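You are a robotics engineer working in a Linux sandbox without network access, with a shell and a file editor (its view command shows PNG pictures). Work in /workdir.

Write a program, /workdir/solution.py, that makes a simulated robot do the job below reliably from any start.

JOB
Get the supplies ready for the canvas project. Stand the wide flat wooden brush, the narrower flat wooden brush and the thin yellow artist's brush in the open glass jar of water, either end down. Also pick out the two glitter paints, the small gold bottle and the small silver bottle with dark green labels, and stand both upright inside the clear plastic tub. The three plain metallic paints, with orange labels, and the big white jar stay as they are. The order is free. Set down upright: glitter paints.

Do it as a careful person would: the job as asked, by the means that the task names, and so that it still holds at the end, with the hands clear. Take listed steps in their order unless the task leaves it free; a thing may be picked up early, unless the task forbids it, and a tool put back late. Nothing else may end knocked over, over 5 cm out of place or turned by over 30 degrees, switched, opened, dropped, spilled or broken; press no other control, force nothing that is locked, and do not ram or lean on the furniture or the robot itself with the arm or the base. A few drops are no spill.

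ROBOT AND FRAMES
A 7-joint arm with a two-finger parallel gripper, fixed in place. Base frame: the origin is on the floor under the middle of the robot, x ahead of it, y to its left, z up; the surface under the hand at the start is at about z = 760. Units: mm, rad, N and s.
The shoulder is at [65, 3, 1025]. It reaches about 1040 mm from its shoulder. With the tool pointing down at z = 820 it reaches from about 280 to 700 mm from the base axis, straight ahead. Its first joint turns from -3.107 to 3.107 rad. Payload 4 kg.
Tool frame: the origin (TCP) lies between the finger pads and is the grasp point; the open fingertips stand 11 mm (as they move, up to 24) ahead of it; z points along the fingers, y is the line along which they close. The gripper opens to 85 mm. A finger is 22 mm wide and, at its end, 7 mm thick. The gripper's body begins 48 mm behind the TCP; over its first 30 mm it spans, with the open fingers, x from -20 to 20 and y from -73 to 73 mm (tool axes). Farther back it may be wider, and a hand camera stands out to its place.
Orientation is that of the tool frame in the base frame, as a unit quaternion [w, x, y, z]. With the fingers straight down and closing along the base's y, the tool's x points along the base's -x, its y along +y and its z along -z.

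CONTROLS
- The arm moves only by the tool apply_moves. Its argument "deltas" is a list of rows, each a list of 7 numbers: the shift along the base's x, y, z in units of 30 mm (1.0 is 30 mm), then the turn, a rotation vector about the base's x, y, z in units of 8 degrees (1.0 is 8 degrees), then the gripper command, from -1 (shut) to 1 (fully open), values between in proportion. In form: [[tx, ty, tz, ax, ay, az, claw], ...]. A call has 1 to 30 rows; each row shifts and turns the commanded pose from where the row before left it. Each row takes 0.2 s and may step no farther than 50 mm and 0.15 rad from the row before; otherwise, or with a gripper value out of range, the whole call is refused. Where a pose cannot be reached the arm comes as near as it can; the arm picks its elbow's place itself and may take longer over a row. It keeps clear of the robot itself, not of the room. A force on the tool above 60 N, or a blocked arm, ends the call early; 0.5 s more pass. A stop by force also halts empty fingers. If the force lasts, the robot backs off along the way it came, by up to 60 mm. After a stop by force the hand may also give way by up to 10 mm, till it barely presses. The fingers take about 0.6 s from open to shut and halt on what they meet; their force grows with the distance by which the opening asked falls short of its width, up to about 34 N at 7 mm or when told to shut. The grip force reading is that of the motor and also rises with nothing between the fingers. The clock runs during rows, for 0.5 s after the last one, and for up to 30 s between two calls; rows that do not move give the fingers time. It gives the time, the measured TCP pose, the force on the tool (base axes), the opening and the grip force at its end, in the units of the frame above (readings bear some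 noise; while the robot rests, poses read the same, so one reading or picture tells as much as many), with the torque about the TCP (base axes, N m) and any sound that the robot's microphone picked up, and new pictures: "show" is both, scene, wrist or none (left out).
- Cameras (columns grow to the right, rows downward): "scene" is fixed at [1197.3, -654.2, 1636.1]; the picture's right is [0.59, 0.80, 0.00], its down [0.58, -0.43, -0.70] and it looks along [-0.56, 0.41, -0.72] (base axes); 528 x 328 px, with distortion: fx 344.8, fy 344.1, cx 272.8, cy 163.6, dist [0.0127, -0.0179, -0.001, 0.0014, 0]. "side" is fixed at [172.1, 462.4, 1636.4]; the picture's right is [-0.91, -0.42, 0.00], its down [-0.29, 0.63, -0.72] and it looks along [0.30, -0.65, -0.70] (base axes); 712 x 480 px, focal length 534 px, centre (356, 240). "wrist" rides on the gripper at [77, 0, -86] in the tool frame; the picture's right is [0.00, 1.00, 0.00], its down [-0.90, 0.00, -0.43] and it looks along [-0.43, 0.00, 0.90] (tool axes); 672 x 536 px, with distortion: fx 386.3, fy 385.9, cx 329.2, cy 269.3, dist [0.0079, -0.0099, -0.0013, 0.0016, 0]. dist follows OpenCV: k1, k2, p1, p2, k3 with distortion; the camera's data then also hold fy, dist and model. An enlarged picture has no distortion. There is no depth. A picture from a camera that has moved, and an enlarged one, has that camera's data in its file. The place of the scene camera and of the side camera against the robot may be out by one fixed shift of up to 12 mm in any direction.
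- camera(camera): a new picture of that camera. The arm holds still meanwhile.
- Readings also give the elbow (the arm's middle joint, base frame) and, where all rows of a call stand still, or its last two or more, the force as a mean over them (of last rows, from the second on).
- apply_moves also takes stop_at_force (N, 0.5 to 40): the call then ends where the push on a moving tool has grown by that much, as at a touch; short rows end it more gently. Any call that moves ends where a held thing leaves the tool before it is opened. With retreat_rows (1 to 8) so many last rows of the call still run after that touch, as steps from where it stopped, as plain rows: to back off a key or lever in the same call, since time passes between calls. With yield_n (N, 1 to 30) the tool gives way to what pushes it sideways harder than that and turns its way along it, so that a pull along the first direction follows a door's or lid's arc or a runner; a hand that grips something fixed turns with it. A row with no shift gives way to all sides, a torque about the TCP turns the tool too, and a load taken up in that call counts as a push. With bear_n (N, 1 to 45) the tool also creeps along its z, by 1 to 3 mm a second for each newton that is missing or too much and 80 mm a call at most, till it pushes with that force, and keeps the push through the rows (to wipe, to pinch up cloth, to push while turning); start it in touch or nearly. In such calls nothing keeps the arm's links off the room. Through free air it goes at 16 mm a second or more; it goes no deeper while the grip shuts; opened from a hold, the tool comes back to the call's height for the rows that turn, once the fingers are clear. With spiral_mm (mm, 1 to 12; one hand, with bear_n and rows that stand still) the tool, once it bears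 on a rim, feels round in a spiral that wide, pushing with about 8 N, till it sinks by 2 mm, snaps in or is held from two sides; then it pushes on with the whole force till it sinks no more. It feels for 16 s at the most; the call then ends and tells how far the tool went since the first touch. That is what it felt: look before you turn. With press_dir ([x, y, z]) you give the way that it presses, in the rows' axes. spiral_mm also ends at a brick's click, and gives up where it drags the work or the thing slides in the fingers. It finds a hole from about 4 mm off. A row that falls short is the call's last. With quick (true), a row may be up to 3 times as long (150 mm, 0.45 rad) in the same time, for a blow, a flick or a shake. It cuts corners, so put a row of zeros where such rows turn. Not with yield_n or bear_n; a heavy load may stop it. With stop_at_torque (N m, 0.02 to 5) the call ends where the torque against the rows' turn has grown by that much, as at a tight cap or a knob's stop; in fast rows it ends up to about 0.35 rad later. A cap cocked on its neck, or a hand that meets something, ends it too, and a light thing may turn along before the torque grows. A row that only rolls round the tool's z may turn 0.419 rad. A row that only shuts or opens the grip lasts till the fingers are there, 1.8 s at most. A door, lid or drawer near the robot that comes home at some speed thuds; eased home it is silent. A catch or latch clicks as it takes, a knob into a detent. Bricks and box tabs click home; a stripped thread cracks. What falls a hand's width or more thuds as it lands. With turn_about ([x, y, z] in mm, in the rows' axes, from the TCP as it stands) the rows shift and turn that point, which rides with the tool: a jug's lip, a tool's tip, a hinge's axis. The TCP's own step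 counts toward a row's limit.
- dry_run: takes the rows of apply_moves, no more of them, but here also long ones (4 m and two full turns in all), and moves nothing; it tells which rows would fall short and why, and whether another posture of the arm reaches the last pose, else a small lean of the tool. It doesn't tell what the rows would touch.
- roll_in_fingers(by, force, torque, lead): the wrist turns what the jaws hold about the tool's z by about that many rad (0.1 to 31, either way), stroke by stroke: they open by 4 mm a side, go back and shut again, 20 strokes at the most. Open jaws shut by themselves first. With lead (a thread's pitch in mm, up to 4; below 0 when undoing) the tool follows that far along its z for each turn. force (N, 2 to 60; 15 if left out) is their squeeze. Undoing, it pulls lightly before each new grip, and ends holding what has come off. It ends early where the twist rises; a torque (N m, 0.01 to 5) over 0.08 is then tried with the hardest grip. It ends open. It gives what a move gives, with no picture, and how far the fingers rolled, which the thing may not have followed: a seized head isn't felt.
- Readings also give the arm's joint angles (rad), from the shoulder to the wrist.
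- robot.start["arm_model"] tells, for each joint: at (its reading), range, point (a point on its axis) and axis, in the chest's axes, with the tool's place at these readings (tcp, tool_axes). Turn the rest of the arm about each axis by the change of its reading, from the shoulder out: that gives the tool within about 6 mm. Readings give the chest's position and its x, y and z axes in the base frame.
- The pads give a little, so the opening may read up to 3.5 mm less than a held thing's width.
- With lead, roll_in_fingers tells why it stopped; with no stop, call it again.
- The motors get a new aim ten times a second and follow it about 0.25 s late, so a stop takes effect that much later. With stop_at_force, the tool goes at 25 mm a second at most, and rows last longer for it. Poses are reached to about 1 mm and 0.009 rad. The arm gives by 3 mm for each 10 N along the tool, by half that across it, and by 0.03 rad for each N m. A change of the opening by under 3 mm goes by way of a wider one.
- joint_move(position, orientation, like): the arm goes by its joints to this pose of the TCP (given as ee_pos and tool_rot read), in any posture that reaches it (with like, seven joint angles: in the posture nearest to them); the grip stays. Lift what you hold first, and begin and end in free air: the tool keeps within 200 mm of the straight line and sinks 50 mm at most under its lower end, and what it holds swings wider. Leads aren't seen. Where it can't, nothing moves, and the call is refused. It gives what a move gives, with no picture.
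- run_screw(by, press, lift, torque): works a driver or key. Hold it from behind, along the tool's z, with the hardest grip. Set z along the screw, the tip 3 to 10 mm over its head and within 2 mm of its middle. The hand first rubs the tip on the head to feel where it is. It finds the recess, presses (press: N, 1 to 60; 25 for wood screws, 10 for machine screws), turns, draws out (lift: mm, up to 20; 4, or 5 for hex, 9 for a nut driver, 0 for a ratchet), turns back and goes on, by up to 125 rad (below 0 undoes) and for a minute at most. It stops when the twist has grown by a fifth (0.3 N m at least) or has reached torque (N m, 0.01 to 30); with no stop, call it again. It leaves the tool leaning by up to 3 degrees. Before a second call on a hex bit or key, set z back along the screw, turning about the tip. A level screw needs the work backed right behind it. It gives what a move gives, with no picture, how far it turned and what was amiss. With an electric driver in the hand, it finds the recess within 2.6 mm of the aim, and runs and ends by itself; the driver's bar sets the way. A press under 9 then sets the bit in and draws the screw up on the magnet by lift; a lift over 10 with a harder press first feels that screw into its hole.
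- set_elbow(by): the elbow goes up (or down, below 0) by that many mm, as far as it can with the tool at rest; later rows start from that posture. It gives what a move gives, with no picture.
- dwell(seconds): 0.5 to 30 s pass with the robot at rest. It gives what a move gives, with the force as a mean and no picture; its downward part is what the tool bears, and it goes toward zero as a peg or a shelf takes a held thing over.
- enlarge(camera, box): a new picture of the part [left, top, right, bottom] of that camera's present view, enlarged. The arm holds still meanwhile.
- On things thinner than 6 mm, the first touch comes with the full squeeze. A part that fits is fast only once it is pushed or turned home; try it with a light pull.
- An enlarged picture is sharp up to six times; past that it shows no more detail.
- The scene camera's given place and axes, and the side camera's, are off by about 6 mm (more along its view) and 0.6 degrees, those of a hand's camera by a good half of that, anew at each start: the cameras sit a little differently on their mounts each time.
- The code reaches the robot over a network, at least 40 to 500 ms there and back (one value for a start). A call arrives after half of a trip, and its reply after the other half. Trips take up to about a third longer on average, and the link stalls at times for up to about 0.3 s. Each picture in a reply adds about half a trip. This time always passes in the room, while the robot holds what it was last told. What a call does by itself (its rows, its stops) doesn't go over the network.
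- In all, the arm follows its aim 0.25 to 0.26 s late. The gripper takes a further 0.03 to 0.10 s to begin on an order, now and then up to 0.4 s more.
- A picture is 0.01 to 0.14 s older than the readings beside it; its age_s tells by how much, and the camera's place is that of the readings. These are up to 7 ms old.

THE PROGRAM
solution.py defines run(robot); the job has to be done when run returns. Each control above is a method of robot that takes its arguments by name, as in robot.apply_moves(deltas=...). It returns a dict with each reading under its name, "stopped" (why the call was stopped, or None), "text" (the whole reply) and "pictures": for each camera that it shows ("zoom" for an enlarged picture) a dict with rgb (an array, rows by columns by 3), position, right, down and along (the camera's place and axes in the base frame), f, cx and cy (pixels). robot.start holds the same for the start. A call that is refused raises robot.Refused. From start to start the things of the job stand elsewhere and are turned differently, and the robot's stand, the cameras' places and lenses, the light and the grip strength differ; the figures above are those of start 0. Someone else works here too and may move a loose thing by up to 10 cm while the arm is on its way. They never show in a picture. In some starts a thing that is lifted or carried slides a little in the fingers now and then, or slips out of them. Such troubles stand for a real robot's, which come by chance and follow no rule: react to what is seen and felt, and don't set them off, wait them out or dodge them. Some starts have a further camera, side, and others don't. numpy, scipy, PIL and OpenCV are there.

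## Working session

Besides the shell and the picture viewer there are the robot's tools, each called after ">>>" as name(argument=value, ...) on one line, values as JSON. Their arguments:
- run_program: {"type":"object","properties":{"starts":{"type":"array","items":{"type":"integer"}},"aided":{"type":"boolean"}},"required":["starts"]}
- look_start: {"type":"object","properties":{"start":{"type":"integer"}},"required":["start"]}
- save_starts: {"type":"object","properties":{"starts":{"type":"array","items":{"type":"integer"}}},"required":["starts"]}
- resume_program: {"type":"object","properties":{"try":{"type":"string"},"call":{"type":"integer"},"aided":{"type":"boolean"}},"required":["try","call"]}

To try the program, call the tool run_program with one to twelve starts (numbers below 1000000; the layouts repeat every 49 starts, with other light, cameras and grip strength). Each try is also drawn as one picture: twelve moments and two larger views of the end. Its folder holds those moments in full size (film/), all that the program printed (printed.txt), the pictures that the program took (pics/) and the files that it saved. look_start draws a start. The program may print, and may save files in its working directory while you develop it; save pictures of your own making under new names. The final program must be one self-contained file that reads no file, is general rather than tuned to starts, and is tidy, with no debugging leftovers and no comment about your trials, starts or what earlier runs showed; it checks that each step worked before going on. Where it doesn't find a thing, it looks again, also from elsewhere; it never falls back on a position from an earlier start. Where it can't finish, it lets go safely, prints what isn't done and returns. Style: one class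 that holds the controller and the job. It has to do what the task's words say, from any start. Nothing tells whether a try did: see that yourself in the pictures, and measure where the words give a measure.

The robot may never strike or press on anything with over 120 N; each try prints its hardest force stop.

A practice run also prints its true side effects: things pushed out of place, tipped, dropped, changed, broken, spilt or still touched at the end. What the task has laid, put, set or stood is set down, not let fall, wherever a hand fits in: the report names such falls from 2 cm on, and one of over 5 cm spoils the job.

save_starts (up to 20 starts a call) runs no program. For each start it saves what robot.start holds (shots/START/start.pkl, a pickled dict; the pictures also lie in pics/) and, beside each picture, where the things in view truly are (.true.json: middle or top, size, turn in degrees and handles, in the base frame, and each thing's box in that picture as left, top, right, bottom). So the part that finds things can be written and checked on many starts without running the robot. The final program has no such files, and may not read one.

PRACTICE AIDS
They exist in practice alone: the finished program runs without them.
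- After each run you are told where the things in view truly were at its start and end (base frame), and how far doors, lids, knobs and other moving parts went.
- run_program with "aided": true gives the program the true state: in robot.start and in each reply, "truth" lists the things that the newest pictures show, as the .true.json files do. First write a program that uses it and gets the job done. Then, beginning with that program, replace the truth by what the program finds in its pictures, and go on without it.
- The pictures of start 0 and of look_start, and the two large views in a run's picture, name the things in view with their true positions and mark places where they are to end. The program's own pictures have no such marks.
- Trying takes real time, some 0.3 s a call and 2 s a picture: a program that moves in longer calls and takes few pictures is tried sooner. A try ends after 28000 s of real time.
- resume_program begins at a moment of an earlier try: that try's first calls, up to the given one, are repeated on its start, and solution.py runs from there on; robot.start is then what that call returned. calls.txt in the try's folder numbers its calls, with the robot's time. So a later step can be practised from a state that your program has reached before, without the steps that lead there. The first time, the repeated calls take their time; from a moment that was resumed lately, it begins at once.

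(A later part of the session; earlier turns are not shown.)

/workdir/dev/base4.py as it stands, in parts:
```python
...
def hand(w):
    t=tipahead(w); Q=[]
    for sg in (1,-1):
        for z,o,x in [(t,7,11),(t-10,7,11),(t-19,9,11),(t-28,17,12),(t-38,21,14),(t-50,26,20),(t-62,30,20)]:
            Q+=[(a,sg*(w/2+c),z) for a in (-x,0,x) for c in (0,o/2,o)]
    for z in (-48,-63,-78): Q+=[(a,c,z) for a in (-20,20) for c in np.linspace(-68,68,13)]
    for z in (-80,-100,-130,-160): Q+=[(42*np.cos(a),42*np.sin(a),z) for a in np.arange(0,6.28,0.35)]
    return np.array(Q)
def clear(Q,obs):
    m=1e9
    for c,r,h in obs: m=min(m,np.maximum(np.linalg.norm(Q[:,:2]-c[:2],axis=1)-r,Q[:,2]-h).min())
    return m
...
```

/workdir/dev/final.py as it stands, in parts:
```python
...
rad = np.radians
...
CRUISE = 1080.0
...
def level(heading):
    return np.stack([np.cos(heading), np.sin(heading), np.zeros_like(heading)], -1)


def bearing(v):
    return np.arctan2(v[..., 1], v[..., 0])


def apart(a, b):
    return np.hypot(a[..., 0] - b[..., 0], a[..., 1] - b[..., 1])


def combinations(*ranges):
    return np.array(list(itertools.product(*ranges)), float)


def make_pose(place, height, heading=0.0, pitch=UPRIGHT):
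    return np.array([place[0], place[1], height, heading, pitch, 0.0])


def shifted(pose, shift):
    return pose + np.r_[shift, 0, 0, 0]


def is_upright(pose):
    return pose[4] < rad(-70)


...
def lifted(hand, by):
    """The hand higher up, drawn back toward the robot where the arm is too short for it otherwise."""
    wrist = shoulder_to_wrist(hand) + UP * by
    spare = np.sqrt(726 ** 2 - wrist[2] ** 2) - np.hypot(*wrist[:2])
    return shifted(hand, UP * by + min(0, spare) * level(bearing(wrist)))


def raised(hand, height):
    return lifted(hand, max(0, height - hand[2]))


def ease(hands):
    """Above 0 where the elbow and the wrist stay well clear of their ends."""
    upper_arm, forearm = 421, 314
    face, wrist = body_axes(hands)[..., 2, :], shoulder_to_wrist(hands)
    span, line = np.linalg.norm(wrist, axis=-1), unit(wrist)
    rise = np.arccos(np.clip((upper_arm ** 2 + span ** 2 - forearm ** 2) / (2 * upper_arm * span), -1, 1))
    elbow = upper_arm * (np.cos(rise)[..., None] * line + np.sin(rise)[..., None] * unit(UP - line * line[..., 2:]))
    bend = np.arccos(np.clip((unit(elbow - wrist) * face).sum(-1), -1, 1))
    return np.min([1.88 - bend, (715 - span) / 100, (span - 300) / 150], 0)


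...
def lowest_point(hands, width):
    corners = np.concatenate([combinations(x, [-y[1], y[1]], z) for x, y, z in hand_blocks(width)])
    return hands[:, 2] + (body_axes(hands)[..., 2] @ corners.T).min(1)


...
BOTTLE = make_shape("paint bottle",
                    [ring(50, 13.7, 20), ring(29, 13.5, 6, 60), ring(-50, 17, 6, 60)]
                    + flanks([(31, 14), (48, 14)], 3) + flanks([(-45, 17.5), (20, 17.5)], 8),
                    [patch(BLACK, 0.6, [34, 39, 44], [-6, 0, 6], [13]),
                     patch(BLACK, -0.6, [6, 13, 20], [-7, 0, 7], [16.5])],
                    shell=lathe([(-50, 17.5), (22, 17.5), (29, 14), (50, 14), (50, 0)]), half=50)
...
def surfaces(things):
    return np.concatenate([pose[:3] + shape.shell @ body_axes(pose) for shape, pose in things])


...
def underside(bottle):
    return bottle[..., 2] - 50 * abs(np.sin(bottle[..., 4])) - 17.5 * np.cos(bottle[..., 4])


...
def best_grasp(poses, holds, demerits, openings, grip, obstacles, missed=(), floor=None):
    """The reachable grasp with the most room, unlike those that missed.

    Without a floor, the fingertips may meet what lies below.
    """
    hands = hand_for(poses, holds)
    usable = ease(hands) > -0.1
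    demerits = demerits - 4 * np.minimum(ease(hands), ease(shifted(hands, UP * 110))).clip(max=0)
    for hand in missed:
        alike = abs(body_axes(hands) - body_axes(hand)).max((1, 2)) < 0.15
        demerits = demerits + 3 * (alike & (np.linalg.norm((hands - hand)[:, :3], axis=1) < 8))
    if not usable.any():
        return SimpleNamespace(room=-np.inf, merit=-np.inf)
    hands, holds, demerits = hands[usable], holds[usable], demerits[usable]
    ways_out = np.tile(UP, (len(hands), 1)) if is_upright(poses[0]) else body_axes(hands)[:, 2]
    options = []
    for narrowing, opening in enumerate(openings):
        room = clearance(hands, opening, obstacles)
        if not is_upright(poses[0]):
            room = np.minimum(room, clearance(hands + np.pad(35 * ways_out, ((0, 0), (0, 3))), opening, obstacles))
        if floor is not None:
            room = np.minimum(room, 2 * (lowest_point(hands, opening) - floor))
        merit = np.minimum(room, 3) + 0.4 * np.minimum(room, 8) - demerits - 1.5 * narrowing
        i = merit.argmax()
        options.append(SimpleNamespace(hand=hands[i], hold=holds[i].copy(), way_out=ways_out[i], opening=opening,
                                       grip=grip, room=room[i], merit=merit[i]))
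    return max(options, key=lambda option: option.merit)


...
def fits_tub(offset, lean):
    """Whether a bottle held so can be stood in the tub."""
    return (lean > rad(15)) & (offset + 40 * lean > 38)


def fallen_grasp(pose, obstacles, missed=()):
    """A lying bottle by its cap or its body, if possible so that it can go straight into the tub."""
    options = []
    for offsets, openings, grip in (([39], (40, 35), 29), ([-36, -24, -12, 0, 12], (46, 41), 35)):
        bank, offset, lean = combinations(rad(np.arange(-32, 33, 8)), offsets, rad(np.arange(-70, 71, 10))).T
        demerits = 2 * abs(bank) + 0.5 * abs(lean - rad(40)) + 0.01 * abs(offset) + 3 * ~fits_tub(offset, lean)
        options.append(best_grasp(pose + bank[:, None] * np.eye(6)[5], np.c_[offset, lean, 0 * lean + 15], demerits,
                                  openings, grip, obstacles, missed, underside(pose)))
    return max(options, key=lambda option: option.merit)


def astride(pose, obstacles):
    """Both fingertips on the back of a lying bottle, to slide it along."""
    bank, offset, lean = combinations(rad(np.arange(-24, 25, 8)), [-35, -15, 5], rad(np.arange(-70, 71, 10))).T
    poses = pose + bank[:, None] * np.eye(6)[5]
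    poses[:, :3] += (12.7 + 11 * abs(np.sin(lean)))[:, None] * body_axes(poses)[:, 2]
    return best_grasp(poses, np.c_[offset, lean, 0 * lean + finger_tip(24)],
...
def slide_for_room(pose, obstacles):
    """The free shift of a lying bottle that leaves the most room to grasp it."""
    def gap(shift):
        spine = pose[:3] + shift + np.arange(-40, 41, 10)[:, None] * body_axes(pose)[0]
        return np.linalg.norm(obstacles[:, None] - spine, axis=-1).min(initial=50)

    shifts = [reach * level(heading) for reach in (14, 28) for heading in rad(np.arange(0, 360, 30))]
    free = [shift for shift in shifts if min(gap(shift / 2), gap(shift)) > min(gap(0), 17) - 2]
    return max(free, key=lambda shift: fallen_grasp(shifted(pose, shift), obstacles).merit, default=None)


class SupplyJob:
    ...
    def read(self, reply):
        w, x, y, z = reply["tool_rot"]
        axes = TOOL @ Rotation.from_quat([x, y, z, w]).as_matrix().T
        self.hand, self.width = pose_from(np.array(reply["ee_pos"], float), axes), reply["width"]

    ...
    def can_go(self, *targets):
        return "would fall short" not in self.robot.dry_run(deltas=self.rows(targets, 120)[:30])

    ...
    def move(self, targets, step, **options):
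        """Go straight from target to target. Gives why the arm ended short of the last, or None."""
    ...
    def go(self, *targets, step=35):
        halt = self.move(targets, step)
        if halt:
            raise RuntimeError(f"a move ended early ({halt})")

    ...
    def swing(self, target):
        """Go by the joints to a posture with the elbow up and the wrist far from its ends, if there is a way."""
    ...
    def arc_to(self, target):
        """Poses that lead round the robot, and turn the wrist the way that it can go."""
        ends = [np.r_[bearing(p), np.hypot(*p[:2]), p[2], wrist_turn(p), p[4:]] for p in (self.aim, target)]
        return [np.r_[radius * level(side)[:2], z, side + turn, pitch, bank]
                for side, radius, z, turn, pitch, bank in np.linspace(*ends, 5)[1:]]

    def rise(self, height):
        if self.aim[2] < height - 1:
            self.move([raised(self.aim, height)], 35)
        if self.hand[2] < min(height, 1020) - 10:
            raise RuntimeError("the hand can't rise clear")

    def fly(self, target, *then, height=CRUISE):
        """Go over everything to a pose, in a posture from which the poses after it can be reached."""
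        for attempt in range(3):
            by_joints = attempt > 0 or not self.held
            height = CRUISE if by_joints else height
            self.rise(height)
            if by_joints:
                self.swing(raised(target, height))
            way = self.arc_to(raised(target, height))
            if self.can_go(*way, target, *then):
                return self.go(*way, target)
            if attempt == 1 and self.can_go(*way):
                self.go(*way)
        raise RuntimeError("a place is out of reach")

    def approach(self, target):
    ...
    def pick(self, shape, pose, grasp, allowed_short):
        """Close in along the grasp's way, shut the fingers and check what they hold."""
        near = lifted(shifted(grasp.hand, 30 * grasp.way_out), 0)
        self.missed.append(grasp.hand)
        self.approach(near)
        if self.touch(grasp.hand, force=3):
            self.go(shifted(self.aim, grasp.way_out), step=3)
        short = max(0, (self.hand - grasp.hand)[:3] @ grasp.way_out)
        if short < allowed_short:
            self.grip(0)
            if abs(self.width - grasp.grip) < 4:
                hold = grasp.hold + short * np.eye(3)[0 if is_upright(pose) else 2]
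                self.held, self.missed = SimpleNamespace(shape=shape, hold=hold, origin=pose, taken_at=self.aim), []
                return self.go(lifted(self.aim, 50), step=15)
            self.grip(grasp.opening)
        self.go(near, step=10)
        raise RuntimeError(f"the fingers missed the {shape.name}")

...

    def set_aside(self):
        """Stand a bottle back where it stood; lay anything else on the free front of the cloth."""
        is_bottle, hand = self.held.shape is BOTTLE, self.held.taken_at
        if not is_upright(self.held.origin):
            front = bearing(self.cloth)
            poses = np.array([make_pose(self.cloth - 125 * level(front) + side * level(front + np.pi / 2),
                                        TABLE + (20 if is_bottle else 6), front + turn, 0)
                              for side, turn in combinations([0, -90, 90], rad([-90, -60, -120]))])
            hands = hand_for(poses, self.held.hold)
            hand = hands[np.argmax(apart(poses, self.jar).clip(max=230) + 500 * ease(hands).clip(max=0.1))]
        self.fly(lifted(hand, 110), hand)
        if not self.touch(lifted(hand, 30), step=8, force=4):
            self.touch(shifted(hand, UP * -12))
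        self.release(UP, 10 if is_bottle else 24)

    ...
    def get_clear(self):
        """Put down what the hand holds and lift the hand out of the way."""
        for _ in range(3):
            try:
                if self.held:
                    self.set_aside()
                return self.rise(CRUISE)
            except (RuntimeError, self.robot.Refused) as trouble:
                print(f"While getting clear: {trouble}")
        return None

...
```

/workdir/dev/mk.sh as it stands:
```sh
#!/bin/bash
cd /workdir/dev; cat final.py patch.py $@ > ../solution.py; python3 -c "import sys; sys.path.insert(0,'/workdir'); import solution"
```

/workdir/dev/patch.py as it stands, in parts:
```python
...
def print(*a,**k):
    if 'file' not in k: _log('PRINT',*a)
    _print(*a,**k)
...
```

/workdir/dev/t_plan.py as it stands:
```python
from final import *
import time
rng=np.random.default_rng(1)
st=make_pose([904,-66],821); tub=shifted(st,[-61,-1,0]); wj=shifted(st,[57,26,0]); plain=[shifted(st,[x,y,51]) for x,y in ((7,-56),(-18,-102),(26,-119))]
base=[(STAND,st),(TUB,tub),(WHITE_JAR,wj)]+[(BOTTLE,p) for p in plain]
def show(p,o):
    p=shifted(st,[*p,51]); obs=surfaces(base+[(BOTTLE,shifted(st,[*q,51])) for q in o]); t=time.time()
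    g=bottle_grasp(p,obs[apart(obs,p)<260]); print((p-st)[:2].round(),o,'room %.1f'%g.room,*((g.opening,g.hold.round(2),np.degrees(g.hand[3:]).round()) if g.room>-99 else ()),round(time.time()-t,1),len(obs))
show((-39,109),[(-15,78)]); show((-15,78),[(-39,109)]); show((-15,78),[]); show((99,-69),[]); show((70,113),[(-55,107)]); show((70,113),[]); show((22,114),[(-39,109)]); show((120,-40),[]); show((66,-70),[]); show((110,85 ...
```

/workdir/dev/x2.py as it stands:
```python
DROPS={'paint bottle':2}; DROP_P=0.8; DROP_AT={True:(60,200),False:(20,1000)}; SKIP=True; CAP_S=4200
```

```bash
cd /workdir; sed -n 284,306p runs/021_start1046/log.txt | sed 's/  */ /g' | cut -c1-200; echo; sed -n 141,156p runs/021_start1047/log.txt | sed 's/  */ /g' | cut -c1-220;  sed -n 207,250p runs/021_start1047/log.txt | sed 's/  */ /g' | grep -v "locate\|label\|shot" | cut -c1-200; sed -n 252,276p runs/021_start1048/log.txt | sed 's/  */ /g' | cut -c1-200
```

```text
 mv [ 776.8 -30.8 1002.9] [ 4 -28 0] err [ 0.9 -0.1 -0.4] q [-0. 0.7 0.1 1.1 -0.1 0.9 0.2] w 40.5 g 0.1 t 500.8 
 mv [ 776.8 -30.8 1080. ] [ 4 -28 0] err [1. 1.2 0.3] q [-0. 0.7 0.1 0.9 -0.1 1.1 0.2] w 40.5 g 0.1 t 502.0 
 jm [ 759.6 81.7 1080. ] [151 32 0] err [ 0.2 -0. 0.6] q [0.3 0.7 0. 0.9 0.4 1.2 2.3] w 40.5 g 0.0 t 508.9 
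 mv [759.6 81.7 937.5] [151 32 0] err [-0.3 -0.2 0.1] q [0.3 0.8 0.1 1.2 0.4 0.8 2.1] w 40.5 g 0.0 t 511.7 
 mv [759.6 81.7 937.5] [151 32 0] err [-0.2 -0.2 0.1] q [0.3 0.8 0.1 1.2 0.4 0.8 2.1] w 40.5 g 0.0 t 512.8 
 shot 49
 locate fallen paint bottle [810.1 53.5 843.4] [151 -8 0] [1.22, 1.22]
PICK paint bottle [814. 51.8 843.4] [151 -8 0] room 13.4 open 40 hold [39. 0.7 15. ] hand [773.3 74.1 861.9] [151 32 0]
 mv [759.6 81.7 887.5] [151 32 0] err [-0.7 0.1 -0.1] q [0.3 0.8 0.1 1.3 0.5 0.7 2. ] w 40.5 g 0.1 t 516.1 {'stop_at_force': 6} 
 mv [773.3 74.1 861.9] [151 32 0] err [ 0.6 -0. 0.6] q [0.3 0.9 0.1 1.2 0.5 0.7 2. ] w 40.5 g 0.0 t 518.9 {'stop_at_force': 3} 
 mv [773.3 74.1 861.9] [151 32 0] err [0.6 0.3 0.5] q [0.3 0.9 0.1 1.2 0.5 0.7 2. ] w 30.2 g 30.3 t 520.2 
 mv [773.3 74.1 911.9] [151 32 0] err [ 0.5 -0.4 0.7] q [0.3 0.8 0.1 1.2 0.5 0.8 2.1] w 30.2 g 30.6 t 521.7 
PUT_IN_TUB real 924
 mv [ 773.3 74.1 1080. ] [151 32 0] err [ 0.2 -0.1 -0.6] q [0.3 0.7 0. 0.8 0.4 1.2 2.3] w 30.2 g 31.0 t 523.5 
 DRY FAIL [807.3 -68.7 923.8] [ -5 -50 0]
 JM REFUSED [ 807. -69. 1080.] [-0.09 0.2 0. 1.3 0. 1.3 0. ] it found no way there; nothing moved
 jm [ 807.3 -68.7 1080. ] [ -5 -50 0] err [-33.8 142.7 -0.6] q [0.3 0.7 0. 0.8 0.4 1.2 2.3] w 30.2 g 31.0 t 523.5 
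 DRY FAIL [807.3 -68.7 923.8] [ -5 -50 0]
 DRY FAIL [ 807.3 -68.7 1080. ] [ -5 -50 0]
 JM REFUSED [ 807. -69. 1080.] [-0.09 0.2 0. 1.3 0. 1.3 0. ] it found no way there; nothing moved
 jm [ 807.3 -68.7 1080. ] [ -5 -50 0] err [-33.8 142.7 -0.6] q [0.3 0.7 0. 0.8 0.4 1.2 2.3] w 30.2 g 31.0 t 523.5 
 DRY FAIL [807.3 -68.7 923.8] [ -5 -50 0]
PRINT Setback: a place is out of reach

FALLEN [681.6 99.9 777.1] [260 0 0]
 mv [ 655.3 12.5 1002.9] [ 8 -28 0] err [ 0.6 0.5 -0.4] q [ 0.2 0.4 0.3 1.6 -0.3 0.7 0.4] w 45.8 g 0.0 t 311.8 
 mv [ 655.3 12.5 1080. ] [ 8 -28 0] err [-0.1 0. 0.7] q [ 0.2 0.4 0.3 1.4 -0.3 0.9 0.3] w 45.8 g 0.1 t 313.4 
 jm [ 674.7 59.8 1080. ] [-100 40 0] err [-0. -0.3 0.1] q [-0.3 0.8 -0.2 0.9 -0.5 1.5 -1.6] w 45.8 g 0.1 t 320.1 
 mv [674.7 59.8 861.8] [-100 40 0] err [-0.2 1. -0.3] q [-0.3 0.9 -0.2 1.2 -0.6 1.1 -1.2] w 45.8 g 0.1 t 323.8 
 mv [674.7 59.8 861.8] [-100 40 0] err [-0.4 1.2 -0.2] q [-0.3 0.9 -0.2 1.2 -0.6 1.1 -1.2] w 45.8 g 0.1 t 325.2 
 shot 26
 locate fallen paint bottle [681.3 98.7 777.1] [260 0 0] [1.1, 1.1]
PICK paint bottle [681.6 99.9 777.1] [260 0 0] room 12.2 open 46 hold [12. 0.7 15. ] hand [678. 78.7 788.7] [-100 40 0]
 mv [674.7 59.8 811.8] [-100 40 0] err [-0.1 0.7 -0. ] q [-0.4 1. -0.2 1.3 -0.6 1. -1.2] w 45.8 g 0.2 t 329.4 {'stop_at_force': 6} 
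 mv [678. 78.7 788.7] [-100 40 0] err [-0.5 -3. 5.8] q [-0.3 1. -0.2 1.3 -0.6 1. -1.2] w 45.8 g 0.3 t 332.5 {'stop_at_force': 3} stopped in row 10: the force on the tool changed b
 mv [677.4 75.1 795.3] [-100 40 0] err [ 0.1 -1. -0.5] q [-0.3 1.1 -0.2 1.3 -0.6 1. -1.2] w 45.8 g 0.3 t 333.7 
 mv [674.7 59.8 811.8] [-100 40 0] err [-0.2 -0.1 -1.3] q [-0.4 1. -0.2 1.3 -0.6 1. -1.2] w 45.8 g 0.1 t 335.4 
PRINT Setback: the fingers missed the paint bottle
GET_CLEAR real 833
 mv [ 674.7 59.8 1080. ] [-100 40 0] err [-0.7 0.1 0.1] q [-0.3 0.7 -0.2 0.9 -0.6 1.5 -1.5] w 45.8 g 0.1 t 338.1 
 mv [ 650.9 14.7 1002.9] [ 8 -28 0] err [-0.4 -0.3 -0. ] q [ 0.2 0.4 0.3 1.6 -0.4 0.7 0.4] w 40.5 g 0.1 t 452.1 
 mv [ 650.9 14.7 1080. ] [ 8 -28 0] err [-0.8 0.2 0.3] q [ 0.2 0.3 0.4 1.5 -0.3 0.9 0.4] w 40.5 g 0.0 t 453.7 
 jm [ 669.2 33.1 1080. ] [-100 40 0] err [ 0.2 -0. -0.3] q [-0.4 0.8 -0.2 0.9 -0.5 1.5 -1.5] w 40.5 g 0.1 t 460.3 
 mv [669.2 33.1 861.3] [-100 40 0] err [ 0.1 -0.2 0.3] q [-0.4 1. -0.2 1.2 -0.6 1.1 -1.2] w 40.5 g 0.0 t 464.0 
 mv [669.2 33.1 861.3] [-100 40 0] err [-0.2 -0.1 0.5] q [-0.4 0.9 -0.2 1.2 -0.6 1.1 -1.2] w 40.5 g 0.1 t 465.4 
PICK paint bottle [681.3 99.9 776.6] [260 0 0] room 10.6 open 40 hold [39. 0.7 15. ] hand [672.6 52.1 788.2] [-100 40 0]
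 mv [669.2 33.1 811.3] [-100 40 0] err [-0.1 0.1 0.8] q [-0.4 1. -0.2 1.3 -0.6 1. -1.1] w 40.5 g 0.0 t 469.5 {'stop_at_force': 6} 
 mv [672.6 52.1 788.2] [-100 40 0] err [-0.5 -1.6 2.7] q [-0.4 1.1 -0.3 1.3 -0.6 1. -1.2] w 40.5 g 0.3 t 473.0 {'stop_at_force': 3} stopped in row 11: the force on the tool changed b
 mv [672. 49.9 791.7] [-100 40 0] err [-0.1 0.1 -0.3] q [-0.4 1.1 -0.3 1.3 -0.6 1. -1.2] w 40.5 g 0.1 t 474.2 
 mv [672. 49.9 791.7] [-100 40 0] err [ 0. 0. -0.2] q [-0.4 1.1 -0.3 1.3 -0.6 1. -1.2] w 30.9 g 33.3 t 475.8 
 mv [672. 49.9 841.7] [-100 40 0] err [ 0. 1. -0.3] q [-0.4 1. -0.3 1.3 -0.6 1. -1.2] w 30.9 g 33.1 t 477.7 
PUT_IN_TUB real 1415
 mv [ 672. 49.9 1080. ] [-100 40 0] err [ 0.1 1.2 -2.1] q [-0.3 0.7 -0.2 0.9 -0.5 1.5 -1.5] w 30.9 g 32.4 t 480.4 
 DRY FAIL [851.3 -66.2 926.1] [ -4 -50 0]
 JM REFUSED [ 851. -66. 1080.] [-0.08 0.2 0. 1.3 0. 1.3 0. ] it found no way there; nothing moved
 jm [ 851.3 -66.2 1080. ] [ -4 -50 0] err [-179.2 117.3 -2.1] q [-0.3 0.7 -0.2 0.9 -0.5 1.5 -1.5] w 30.9 g 32.4 t 480.4 
 DRY FAIL [851.3 -66.2 926.1] [ -4 -50 0]
 DRY FAIL [ 851.3 -66.2 1080. ] [ -4 -50 0]
 JM REFUSED [ 851. -66. 1080.] [-0.08 0.2 0. 1.3 0. 1.3 0. ] it found no way there; nothing moved
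 jm [ 851.3 -66.2 1080. ] [ -4 -50 0] err [-179.2 117.3 -2.1] q [-0.3 0.7 -0.2 0.9 -0.5 1.5 -1.5] w 30.9 g 32.4 t 480.4 
 DRY FAIL [851.3 -66.2 926.1] [ -4 -50 0]
PRINT Setback: a place is out of reach
GET_CLEAR real 1431
SET_ASIDE real 1431
 mv [543.1 -90. 904.4] [-94 40 0] err [ 0.1 0.1 -1.5] q [-0.7 0.8 -0.2 1.4 -0.5 1.3 -0.9] w 30.5 g 32.9 t 487.7 
 mv [543.1 -90. 824.4] [-94 40 0] err [ 0.5 -0.2 -1.4] q [-0.7 0.9 -0.2 1.5 -0.5 1.2 -0.8] w 30.5 g 32.8 t 491.9 {'stop_at_force': 4} 
 mv [543.1 -90. 782.4] [-94 40 0] err [0.5 0.3 8.9] q [-0.7 1. -0.2 1.5 -0.5 1.1 -0.8] w 30.5 g 32.8 t 495.7 {'stop_at_force': 2} stopped in row 13: the force on the tool changed b
RELEASE real 1485
 mv [543.6 -89.7 791.3] [-94 40 0] err [0. 0. 0.1] q [-0.7 1. -0.2 1.5 -0.5 1.1 -0.8] w 40.6 g 0.1 t 497.2 
 mv [543.6 -89.7 861.3] [-94 40 0] err [ 0. -0.8 1. ] q [-0.7 0.9 -0.2 1.4 -0.5 1.2 -0.9] w 40.6 g 0.1 t 499.3 
 mv [ 543.6 -89.7 1080. ] [-94 40 0] err [-0.3 -0.3 0.7] q [-0.7 0.6 -0.2 1.1 -0.5 1.7 -1.2] w 40.6 g 0.1 t 501.6 
 mv [ 543.6 -89.7 1080. ] [-94 40 0] err [-0.2 -0.6 0.4] q [-0.7 0.6 -0.2 1.1 -0.5 1.7 -1.2] w 85.2 g 0.0 t 503.4 
 jm [ 774.9 -163.4 1080. ] [ 37 -63 0] err [-0.5 -0.3 -0.1] q [-0.9 0.9 -0.7 1.1 -0.6 0.9 1.5] w 85.2 g 0.1 t 512.3 
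 mv [ 774.9 -163.4 1022.1] [ 37 -63 0] err [-0.7 1. 1.6] q [-0.9 0.9 -0.7 1.2 -0.7 0.8 1.6] w 85.2 g 0.0 t 515.0 
 mv [ 774.9 -163.4 1022.1] [ 37 -63 0] err [-0.6 -0.1 0.6] q [-0.9 1. -0.7 1.2 -0.7 0.8 1.6] w 85.2 g 0.1 t 516.4 
 mv [ 774.9 -163.4 1080. ] [ 37 -63 0] err [-0.7 0.5 -0.2] q [-0.9 0.9 -0.7 1.1 -0.6 0.9 1.5] w 85.2 g 0.1 t 519.5 
 jm [ 818.5 -58.2 1080. ] [ -4 -41 0] err [0.1 0.3 0. ] q [-0.3 0.7 -0.5 1.1 0.5 0.7 -0.3] w 85.2 g 0.1 t 525.8 
 mv [ 818.5 -58.2 1054.6] [ -4 -41 0] err [ 0.4 -0.1 0.1] q [-0.3 0.7 -0.5 1.1 0.5 0.7 -0.3] w 85.2 g 0.0 t 528.4 
 mv [ 818.5 -58.2 1054.6] [ -4 -41 0] err [ 0.5 -0.2 0.3] q [-0.3 0.7 -0.5 1.1 0.5 0.7 -0.3] w 85.2 g 0.0 t 529.9 
 mv [ 669.5 106.2 1002.9] [ 16 -28 0] err [ 0.3 -0.7 -1. ] q [ 0.3 0.5 0.2 1.5 -0.3 0.7 0.4] w 46.1 g 0.1 t 461.0 
 mv [ 669.5 106.2 1080. ] [ 16 -28 0] err [-0.4 -2. 1.6] q [ 0.3 0.4 0.3 1.4 -0.2 0.9 0.3] w 46.1 g 0.1 t 462.2 
 jm [ 665.5 228.4 1080. ] [124 40 0] err [ 0.1 -0.2 0.1] q [0.7 0.9 0.2 0.7 0.5 1.6 1.6] w 46.1 g 0.0 t 466.8 
 mv [665.5 228.4 862.9] [124 40 0] err [1.8 3.3 0.5] q [0.8 1. 0.2 1. 0.5 1.2 1.3] w 46.1 g 0.1 t 469.6 
 mv [665.5 228.4 862.9] [124 40 0] err [1.6 3.5 0.2] q [0.8 1. 0.2 1. 0.5 1.2 1.3] w 46.1 g 0.0 t 470.6 
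 shot 45
 locate fallen paint bottle [687.5 195.5 778.4] [124 0 0] [1.39, 1.39]
PICK paint bottle [688.4 194.5 778.4] [124 0 0] room 11.9 open 46 hold [12. 0.7 15. ] hand [676.3 212.4 789.9] [124 40 0]
 mv [665.5 228.4 812.9] [124 40 0] err [ 0.1 -1.5 -0.2] q [0.8 1.1 0.2 1.1 0.6 1.1 1.2] w 46.1 g 0.2 t 473.7 {'stop_at_force': 6} 
 mv [676.3 212.4 789.9] [124 40 0] err [ 0.2 -1.2 0.4] q [0.7 1.1 0.2 1.1 0.6 1. 1.2] w 46.1 g 0.1 t 476.3 {'stop_at_force': 3} 
 mv [676.3 212.4 789.9] [124 40 0] err [ 0. -1. 0.5] q [0.7 1.1 0.2 1.1 0.6 1. 1.2] w 34.6 g 44.3 t 477.4 
 mv [676.3 212.4 839.9] [124 40 0] err [ 0.2 -0.8 0.6] q [0.7 1. 0.2 1.1 0.6 1.1 1.3] w 34.6 g 44.7 t 478.8 
PUT_IN_TUB real 984
 mv [ 676.3 212.4 1080. ] [124 40 0] err [ 0.2 0.5 -0.8] q [0.7 0.9 0.2 0.7 0.6 1.6 1.6] w 34.6 g 44.6 t 481.0 
 DRY FAIL [852.3 -70. 896.6] [ -5 -50 0]
 JM REFUSED [ 852. -70. 1080.] [-0.09 0.2 0. 1.3 0. 1.3 0. ] it found no way there; nothing moved
 jm [ 852.3 -70. 1080. ] [ -5 -50 0] err [-175.8 282.9 -0.8] q [0.7 0.9 0.2 0.7 0.6 1.6 1.6] w 34.6 g 44.6 t 481.0 
 DRY FAIL [852.3 -70. 896.6] [ -5 -50 0]
 DRY FAIL [ 852.3 -70. 1080. ] [ -5 -50 0]
 JM REFUSED [ 852. -70. 1080.] [-0.09 0.2 0. 1.3 0. 1.3 0. ] it found no way there; nothing moved
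 jm [ 852.3 -70. 1080. ] [ -5 -50 0] err [-175.8 282.9 -0.8] q [0.7 0.9 0.2 0.7 0.6 1.6 1.6] w 34.6 g 44.6 t 481.0 
 DRY FAIL [852.3 -70. 896.6] [ -5 -50 0]
PRINT Setback: a place is out of reach
GET_CLEAR real 995
SET_ASIDE real 995
```

```bash
cd /workdir; grep -c "DRY FAIL" runs/019*/log.txt runs/020*/log.txt | grep -v ":0"; grep -h -B2 -A4 "DRY FAIL" runs/019*/log.txt runs/020*/log.txt | sed 's/  */ /g' | cut -c1-150 | head -30; nproc; grep -h "^FALLEN \[" runs/01[5-9]*/log.txt runs/02*/log.txt | awk '!s[int(substr($2,2)/15)" "int($3/15)]++' | head -30
cat > dev/t_rev.py <<'E'
exec(open('t_plan.py').read().split('def show')[0])
import sys
from multiprocessing import Pool
def rev(p): return np.r_[p[:3],p[3]+np.pi,-p[4],0]
def rgrasp(pose,obstacles):
    options=[]
    for offsets, openings, grip in (([-39], (40, 35), 29), ([-12, 0, 12,24,36], (46, 41), 35)):
        bank, offset, lean = combinations(rad(np.arange(-32, 33, 8)), offsets, rad(np.arange(-70, 71, 10))).T
        options.append(best_grasp(rev(pose) + bank[:, None] * np.eye(6)[5], np.c_[offset, lean, 0 * lean + 15], 2*abs(bank)+3,
                                  openings, grip, obstacles, (), underside(pose)))
    return max(options, key=lambda option: option.merit)
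def gen(seed):
    rng=np.random.default_rng(seed)
    while True:
        k=rng.integers(3)
        org,oth=[((-39,109),[(-15,78)]),((-15,78),[(-39,109)]),((-15,78),[])][k]
        things=base+[(BOTTLE,shifted(st,[*q,51])) for q in oth]
        if not oth: things=things+[(BOTTLE,shifted(tub,[22,0,55]))]
        obs=surfaces(things); h=rng.uniform(0,2*np.pi)
        p=make_pose(st[:2]+org+50*level(h+rng.normal()*0.4)[:2]+rng.normal(size=2)*18,838.5,h,0)
        spine=p[:3]+np.arange(-36,37,6)[:,None]*level(h)
        high=obs[obs[:,2]>830]
        if apart(p,st)<150 and np.linalg.norm(high[:,None]-spine,axis=-1).min()>16.5 and apart(spine,wj).min()>60 and apart(spine,tub).min()>60: return p,obs[apart(obs,p)<260],k
def job(seed):
    p,o,k=gen(seed); g=fallen_grasp(p,o); r=rgrasp(p,o)
    return p,k,g.room,r.room
if __name__=='__main__':
    R=Pool(4).map(job,range(60))
    for p,k,a,b in R:
        if a<0.5: print((p-st)[:2].round(),np.degrees(p[3]).round(),k,'%.1f %.1f'%(a,b))
    print(np.mean([r[2]>=0 for r in R]),np.mean([max(r[2:])>=0 for r in R]))
E
cd dev; time python3 t_rev.py
```

```text
runs/019_start1041/log.txt:1
runs/020_start1030/log.txt:3
PUT_IN_JAR real 239
 mv [ 635.5 -126.5 1040. ] [168 29 -19] err [-0.1 -2.7 -0.6] q [-0.3 0.4 0.2 1.5 -0.7 0.9 -2.4] w 21.0 g 43.8 t 156.3 
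 DRY FAIL [ 400.1 -534.7 900.6] [-92 -70 0]
 mv [ 635.5 -126.5 1080. ] [168 29 -19] err [ 1.1 -1.8 -0.1] q [-0.3 0.4 0.2 1.5 -0.6 1. -2.5] w 21.0 g 43.6 t 157.7 
 jm [ 487.7 -460.1 1080. ] [-92 -31 0] err [ 0.1 -0.4 0.2] q [-0.5 0.5 0.2 1.2 0.3 1.1 -1. ] w 21.0 g 43.5 t 164.8 
 mv [ 487.7 -460.1 1061.8] [-92 -31 0] err [ 0.4 -0.3 1.7] q [-0.5 0.6 0.2 1.2 0.3 1.1 -1. ] w 21.0 g 44.0 t 166.7 
 mv [ 487.7 -460.1 1061.8] [-92 -31 0] err [ 0.3 -0.4 1.2] q [-0.5 0.6 0.2 1.2 0.3 1.1 -1. ] w 21.0 g 43.9 t 167.8 
--
PUT_IN_JAR real 322
 mv [ 635.7 -177.3 1040. ] [168 29 -19] err [ 1.5 -1.6 -0.7] q [-0.5 0.5 0.1 1.5 -0.7 1. -2.4] w 20.9 g 29.2 t 150.0 
 DRY FAIL [ 366.5 -581.1 900.5] [-97 -70 0]
 mv [ 635.7 -177.3 1080. ] [168 29 -19] err [ 1.2 -1.1 -0.7] q [-0.5 0.4 0.1 1.4 -0.6 1.1 -2.5] w 20.9 g 28.9 t 151.2 
 JM REFUSED [ 460. -513. 1080.] [-0.91 0.2 0. 1.3 0. 1.3 -0.84] it found no way there; nothing moved
 jm [ 459.8 -513.4 1080. ] [-97 -31 0] err [177.1 335. -0.7] q [-0.5 0.4 0.1 1.4 -0.6 1.1 -2.5] w 20.9 g 28.9 t 151.2 
 DRY FAIL [ 366.5 -581.1 900.5] [-97 -70 0]
PRINT Setback: a place is out of reach
GET_CLEAR real 334
SET_ASIDE real 334
 mv [ 545.4 -115.8 888.7] [-97 6 0] err [ 0.9 -0.2 -0.5] q [-0.4 0.6 -0.1 1.5 -0.1 1. -1.4] w 20.9 g 29.1 t 156.6 
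--
PUT_IN_JAR real 1450
 mv [ 634.8 -145.7 1040. ] [164 31 -17] err [-0. -0.4 0.7] q [-0.3 0.4 0.2 1.6 -0.7 0.8 -2.5] w 21.3 g 28.5 t 439.9 
 DRY FAIL [ 358.9 -575.6 897.4] [-97 -70 0]
 mv [ 634.8 -145.7 1080. ] [164 31 -17] err [-0.3 -0.2 1.3] q [-0.3 0.4 0.3 1.5 -0.6 0.9 -2.6] w 21.3 g 28.4 t 441.0 
 jm [ 452.2 -514.7 1080. ] [-97 -31 0] err [ 0.2 -0.3 0.2] q [-0.7 0.6 0.1 1.1 0.4 1.2 -1. ] w 21.3 g 28.5 t 448.6 
 mv [ 452.2 -514.7 1061.8] [-97 -31 0] err [0.6 1.6 1.3] q [-0.6 0.6 0.1 1.1 0.4 1.1 -1.1] w 21.3 g 28.7 t 450.3 
 mv [ 452.2 -514.7 1061.8] [-97 -31 0] err [0.5 1.3 0.7] q [-0.6 0.6 0.1 1.1 0.4 1.1 -1.1] w 21.3 g 29.3 t 451.4 
2
FALLEN [821.3  34.5 874.5] [213 -90   0]
FALLEN [813.7  51.9 843.7] [151  -9   0]
FALLEN [681.6  99.9 777.1] [260   0   0]
FALLEN [546.7 -38.7 777.4] [268  -1   0]
FALLEN [730.6 128.8 817.3] [221 -90   0]
FALLEN [688.4 194.5 778.4] [124   0   0]
FALLEN [913.8  -1.6 839.6] [62 -3  0]
FALLEN [551.1 -74.  780.5] [262   5   0]
FALLEN [834.7 -53.2 840.3] [230  -1   0]
FALLEN [810.7   0.9 838.3] [207  -1   0]
FALLEN [802.2  -7.6 837.7] [217  -2   0]
FALLEN [789.3 -18.2 839.1] [228  -4   0]
FALLEN [779.2 -29.  839. ] [232  -4   0]
FALLEN [774.  -40.2 839.1] [241  -3   0]
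FALLEN [769.8 -58.6 839.1] [252  -4   0]
FALLEN [811.7 213.8 777.5] [80 -1  0]
FALLEN [922.5  34.2 838.6] [44  1  0]
FALLEN [913.5  37.4 838.4] [38  0  0]
FALLEN [897.   46.1 838.6] [35 -1  0]
[-32. 115.] 97.0 2 -0.3 -0.3
[-93.  82.] 202.0 0 -2.2 1.5
[-29. 120.] 85.0 2 -0.3 -0.3
[  4. 142.] 124.0 1 -3.9 -2.0
[ 18. 144.] 103.0 1 -5.5 -6.5
[ 19. 133.] 49.0 2 -3.0 -3.6
[-25. 122.] 1.0 0 0.5 0.5
[-35. 145.] 58.0 0 0.2 0.2
[ 40. 113.] 7.0 2 -2.0 -2.0
[ 23. 127.] 56.0 2 -4.5 -6.5
[ -7. 119.] 43.0 2 -1.4 -1.4
[ -8. 120.] 60.0 2 -0.3 -0.3
[-59. 111.] 218.0 0 -0.3 -0.3
[ 11. 137.] 72.0 2 -3.6 -3.6
[-113.   79.] 231.0 0 -2.2 -2.2
[-101.   95.] 205.0 0 0.5 0.5
[-10. 149.] 53.0 0 -2.1 -2.8
[ -5. 149.] 84.0 2 -0.3 -0.3
[-68.  80.] 182.0 2 -1.4 1.3
[-14. 129.] 90.0 2 -0.3 -0.3
[ 32. 126.] 14.0 2 -2.0 -2.0
[-18. 126.] 114.0 2 0.5 0.5
[ 29. 132.] 89.0 1 -5.5 -8.8
[ 18. 143.] 49.0 2 -0.2 -0.2
[ 39. 138.] 81.0 1 -6.5 -14.9
[-34. 134.] 105.0 2 -0.8 0.5
[ 12. 115.] 62.0 2 -3.6 -3.6
[ -4. 113.] 81.0 1 -5.5 -5.5
[ -4. 142.] 93.0 2 -0.3 -0.3
[-39. 121.] 73.0 0 -0.3 -0.3
[ 20. 105.] 31.0 2 -6.5 -6.5
[  1. 113.] 38.0 2 -3.5 -3.5
[-105.   80.] 214.0 0 -2.1 0.7
[-76. 106.] 200.0 0 -2.4 -0.0
[-28. 123.] 105.0 2 -0.3 -0.3
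[ 35. 121.] 6.0 1 -11.2 -11.2
[-18. 148.] 51.0 0 -0.2 -2.1
0.45 0.5166666666666667
real	1m1.293s
user	1m54.848s
sys	0m1.123s
```

```bash
cd /workdir/dev; cp final.py final_v4.py; python3 - <<'E'
s=open('final.py').read()
def rep(a,b):
    global s
    assert s.count(a)==1,(s.count(a),a)
    s=s.replace(a,b)
rep('''def ease(hands):''','''def drawn_in(hand):
    """The hand pointing straight down near the robot, where the wrist can turn any way."""
    return make_pose(520 * level(bearing(hand)), CRUISE, hand[3], 0)


def ease(hands):''')
rep('''            self.rise(height)
            if by_joints:
                self.swing(raised(target, height))
            way = self.arc_to(raised(target, height))
            if self.can_go(*way, target, *then):
                return self.go(*way, target)
            if attempt == 1 and self.can_go(*way):
                self.go(*way)
''','''            self.rise(height)
            if attempt == 2:
                for pose in (self.aim, target):
                    self.move(self.arc_to(drawn_in(pose)), 35)
            if by_joints:
                self.swing(raised(target, height))
            way = self.arc_to(raised(target, height))
            if self.can_go(*way, target, *then):
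                return self.go(*way, target)
''')
rep('''    usable = ease(hands) > -0.1
''','''    usable = ease(hands) > -0.1
    if floor is not None:
        usable &= lowest_point(hands, openings[-1]) > floor - 4
''')
rep('''    """A lying bottle by its cap or its body, if possible so that it can go straight into the tub."""
    options = []
    for offsets, openings, grip in (([39], (40, 35), 29), ([-36, -24, -12, 0, 12], (46, 41), 35)):
        bank, offset, lean = combinations(rad(np.arange(-32, 33, 8)), offsets, rad(np.arange(-70, 71, 10))).T
        demerits = 2 * abs(bank) + 0.5 * abs(lean - rad(40)) + 0.01 * abs(offset) + 3 * ~fits_tub(offset, lean)
        options.append(best_grasp(pose + bank[:, None] * np.eye(6)[5], np.c_[offset, lean, 0 * lean + 15], demerits,
                                  openings, grip, obstacles, missed, underside(pose)))
    return max(options, key=lambda option: option.merit)
''','''    """A lying bottle by its cap or its body, if possible so that it can go straight into the tub.

    With the hand turned the other way round, the bottle counts as pointing to its foot.
    """
    options = []
    for offsets, openings, grip in (([39], (40, 35), 29), ([-36, -24, -12, 0, 12], (46, 41), 35)):
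        for sign, facing, leans in ((1, pose, np.arange(-70, 71, 10)), (-1, end_for_end(pose), np.arange(-70, 1, 10))):
            bank, offset, lean, ahead = combinations(rad(np.arange(-40, 41, 8)), np.multiply(sign, offsets),
                                                     rad(leans), [15, 19]).T
            demerits = (2 * abs(bank) + 0.5 * abs(lean - rad(40)) + 0.01 * abs(offset) + 0.3 * (ahead - 15)
                        + 3 * ~fits_tub(offset, lean))
            options.append(best_grasp(facing + bank[:, None] * np.eye(6)[5], np.c_[offset, lean, ahead], demerits,
                                      openings, grip, obstacles, missed, underside(pose)))
    return max(options, key=lambda option: option.merit)
''')
rep('''def is_upright(pose):''','''def end_for_end(pose):
    return make_pose(pose, pose[2], pose[3] + np.pi, -pose[4])


def is_upright(pose):''')
open('final.py','w').write(s)
s=open('t_rev.py').read()
s=s.replace("g=fallen_grasp(p,o); r=rgrasp(p,o)\n    return p,k,g.room,r.room","t=time.time(); g=fallen_grasp(p,o)\n    return p,k,g.room,time.time()-t").replace("a<0.5","a<0").replace("Pool(4)","Pool(2)")
open('t_rev.py','w').write(s)
E
time python3 t_rev.py
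```

```text
[ 18. 144.] 103.0 1 -2.7 0.5
[ 29. 132.] 89.0 1 -2.1 0.3
[ 39. 138.] 81.0 1 -2.5 0.3
[ -4. 113.] 81.0 1 -2.0 0.6
[ 20. 105.] 31.0 2 -2.1 1.5
[ 35. 121.] 6.0 1 -7.3 1.4
0.9 1.0
real	1m7.330s
user	2m4.942s
sys	0m0.974s
```

```bash
cd /workdir/dev; python3 - <<'E'
s=open('final.py').read()
def rep(a,b):
    global s
    assert s.count(a)==1,(s.count(a),a)
    s=s.replace(a,b)
rep('''    shifts = [reach * level(heading) for reach in (14, 28) for heading in rad(np.arange(0, 360, 30))]
    free = [shift for shift in shifts if min(gap(shift / 2), gap(shift)) > min(gap(0), 17) - 2]
''','''    shifts = [reach * level(heading) for reach in (15, 30, 45) for heading in rad(np.arange(0, 360, 30))]
    free = [shift for shift in shifts if min(gap(shift * third / 3) for third in (1, 2, 3)) > min(gap(0), 17) - 2]
''')
rep('''                self.held, self.missed = SimpleNamespace(shape=shape, hold=hold, origin=pose, taken_at=self.aim), []
                return self.go(lifted(self.aim, 50), step=15)
''','''                self.held = SimpleNamespace(shape=shape, hold=hold, origin=pose, taken_at=self.aim)
                self.go(lifted(self.aim, 50), step=15)
                return self.missed.clear()
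''')
rep('''    def set_aside(self):''','''    def set_aside(self, where_taken=False):''')
rep('''        if not is_upright(self.held.origin):
            front''','''        if not (where_taken or is_upright(self.held.origin)):
            front''')
rep('''        for _ in range(3):
            try:
                if self.held:
                    self.set_aside()''','''        for attempt in range(3):
            try:
                if self.held:
                    self.set_aside(where_taken=attempt > 0)''')
open('final.py','w').write(s)
E
echo "DROPS={'paint bottle':2}; DROP_P=0.9; DROP_AT={True:(45,90),False:(20,1000)}; SKIP=True; CAP_S=3600" > x2.py; bash mk.sh x2.py
```

```text
(no output)
```

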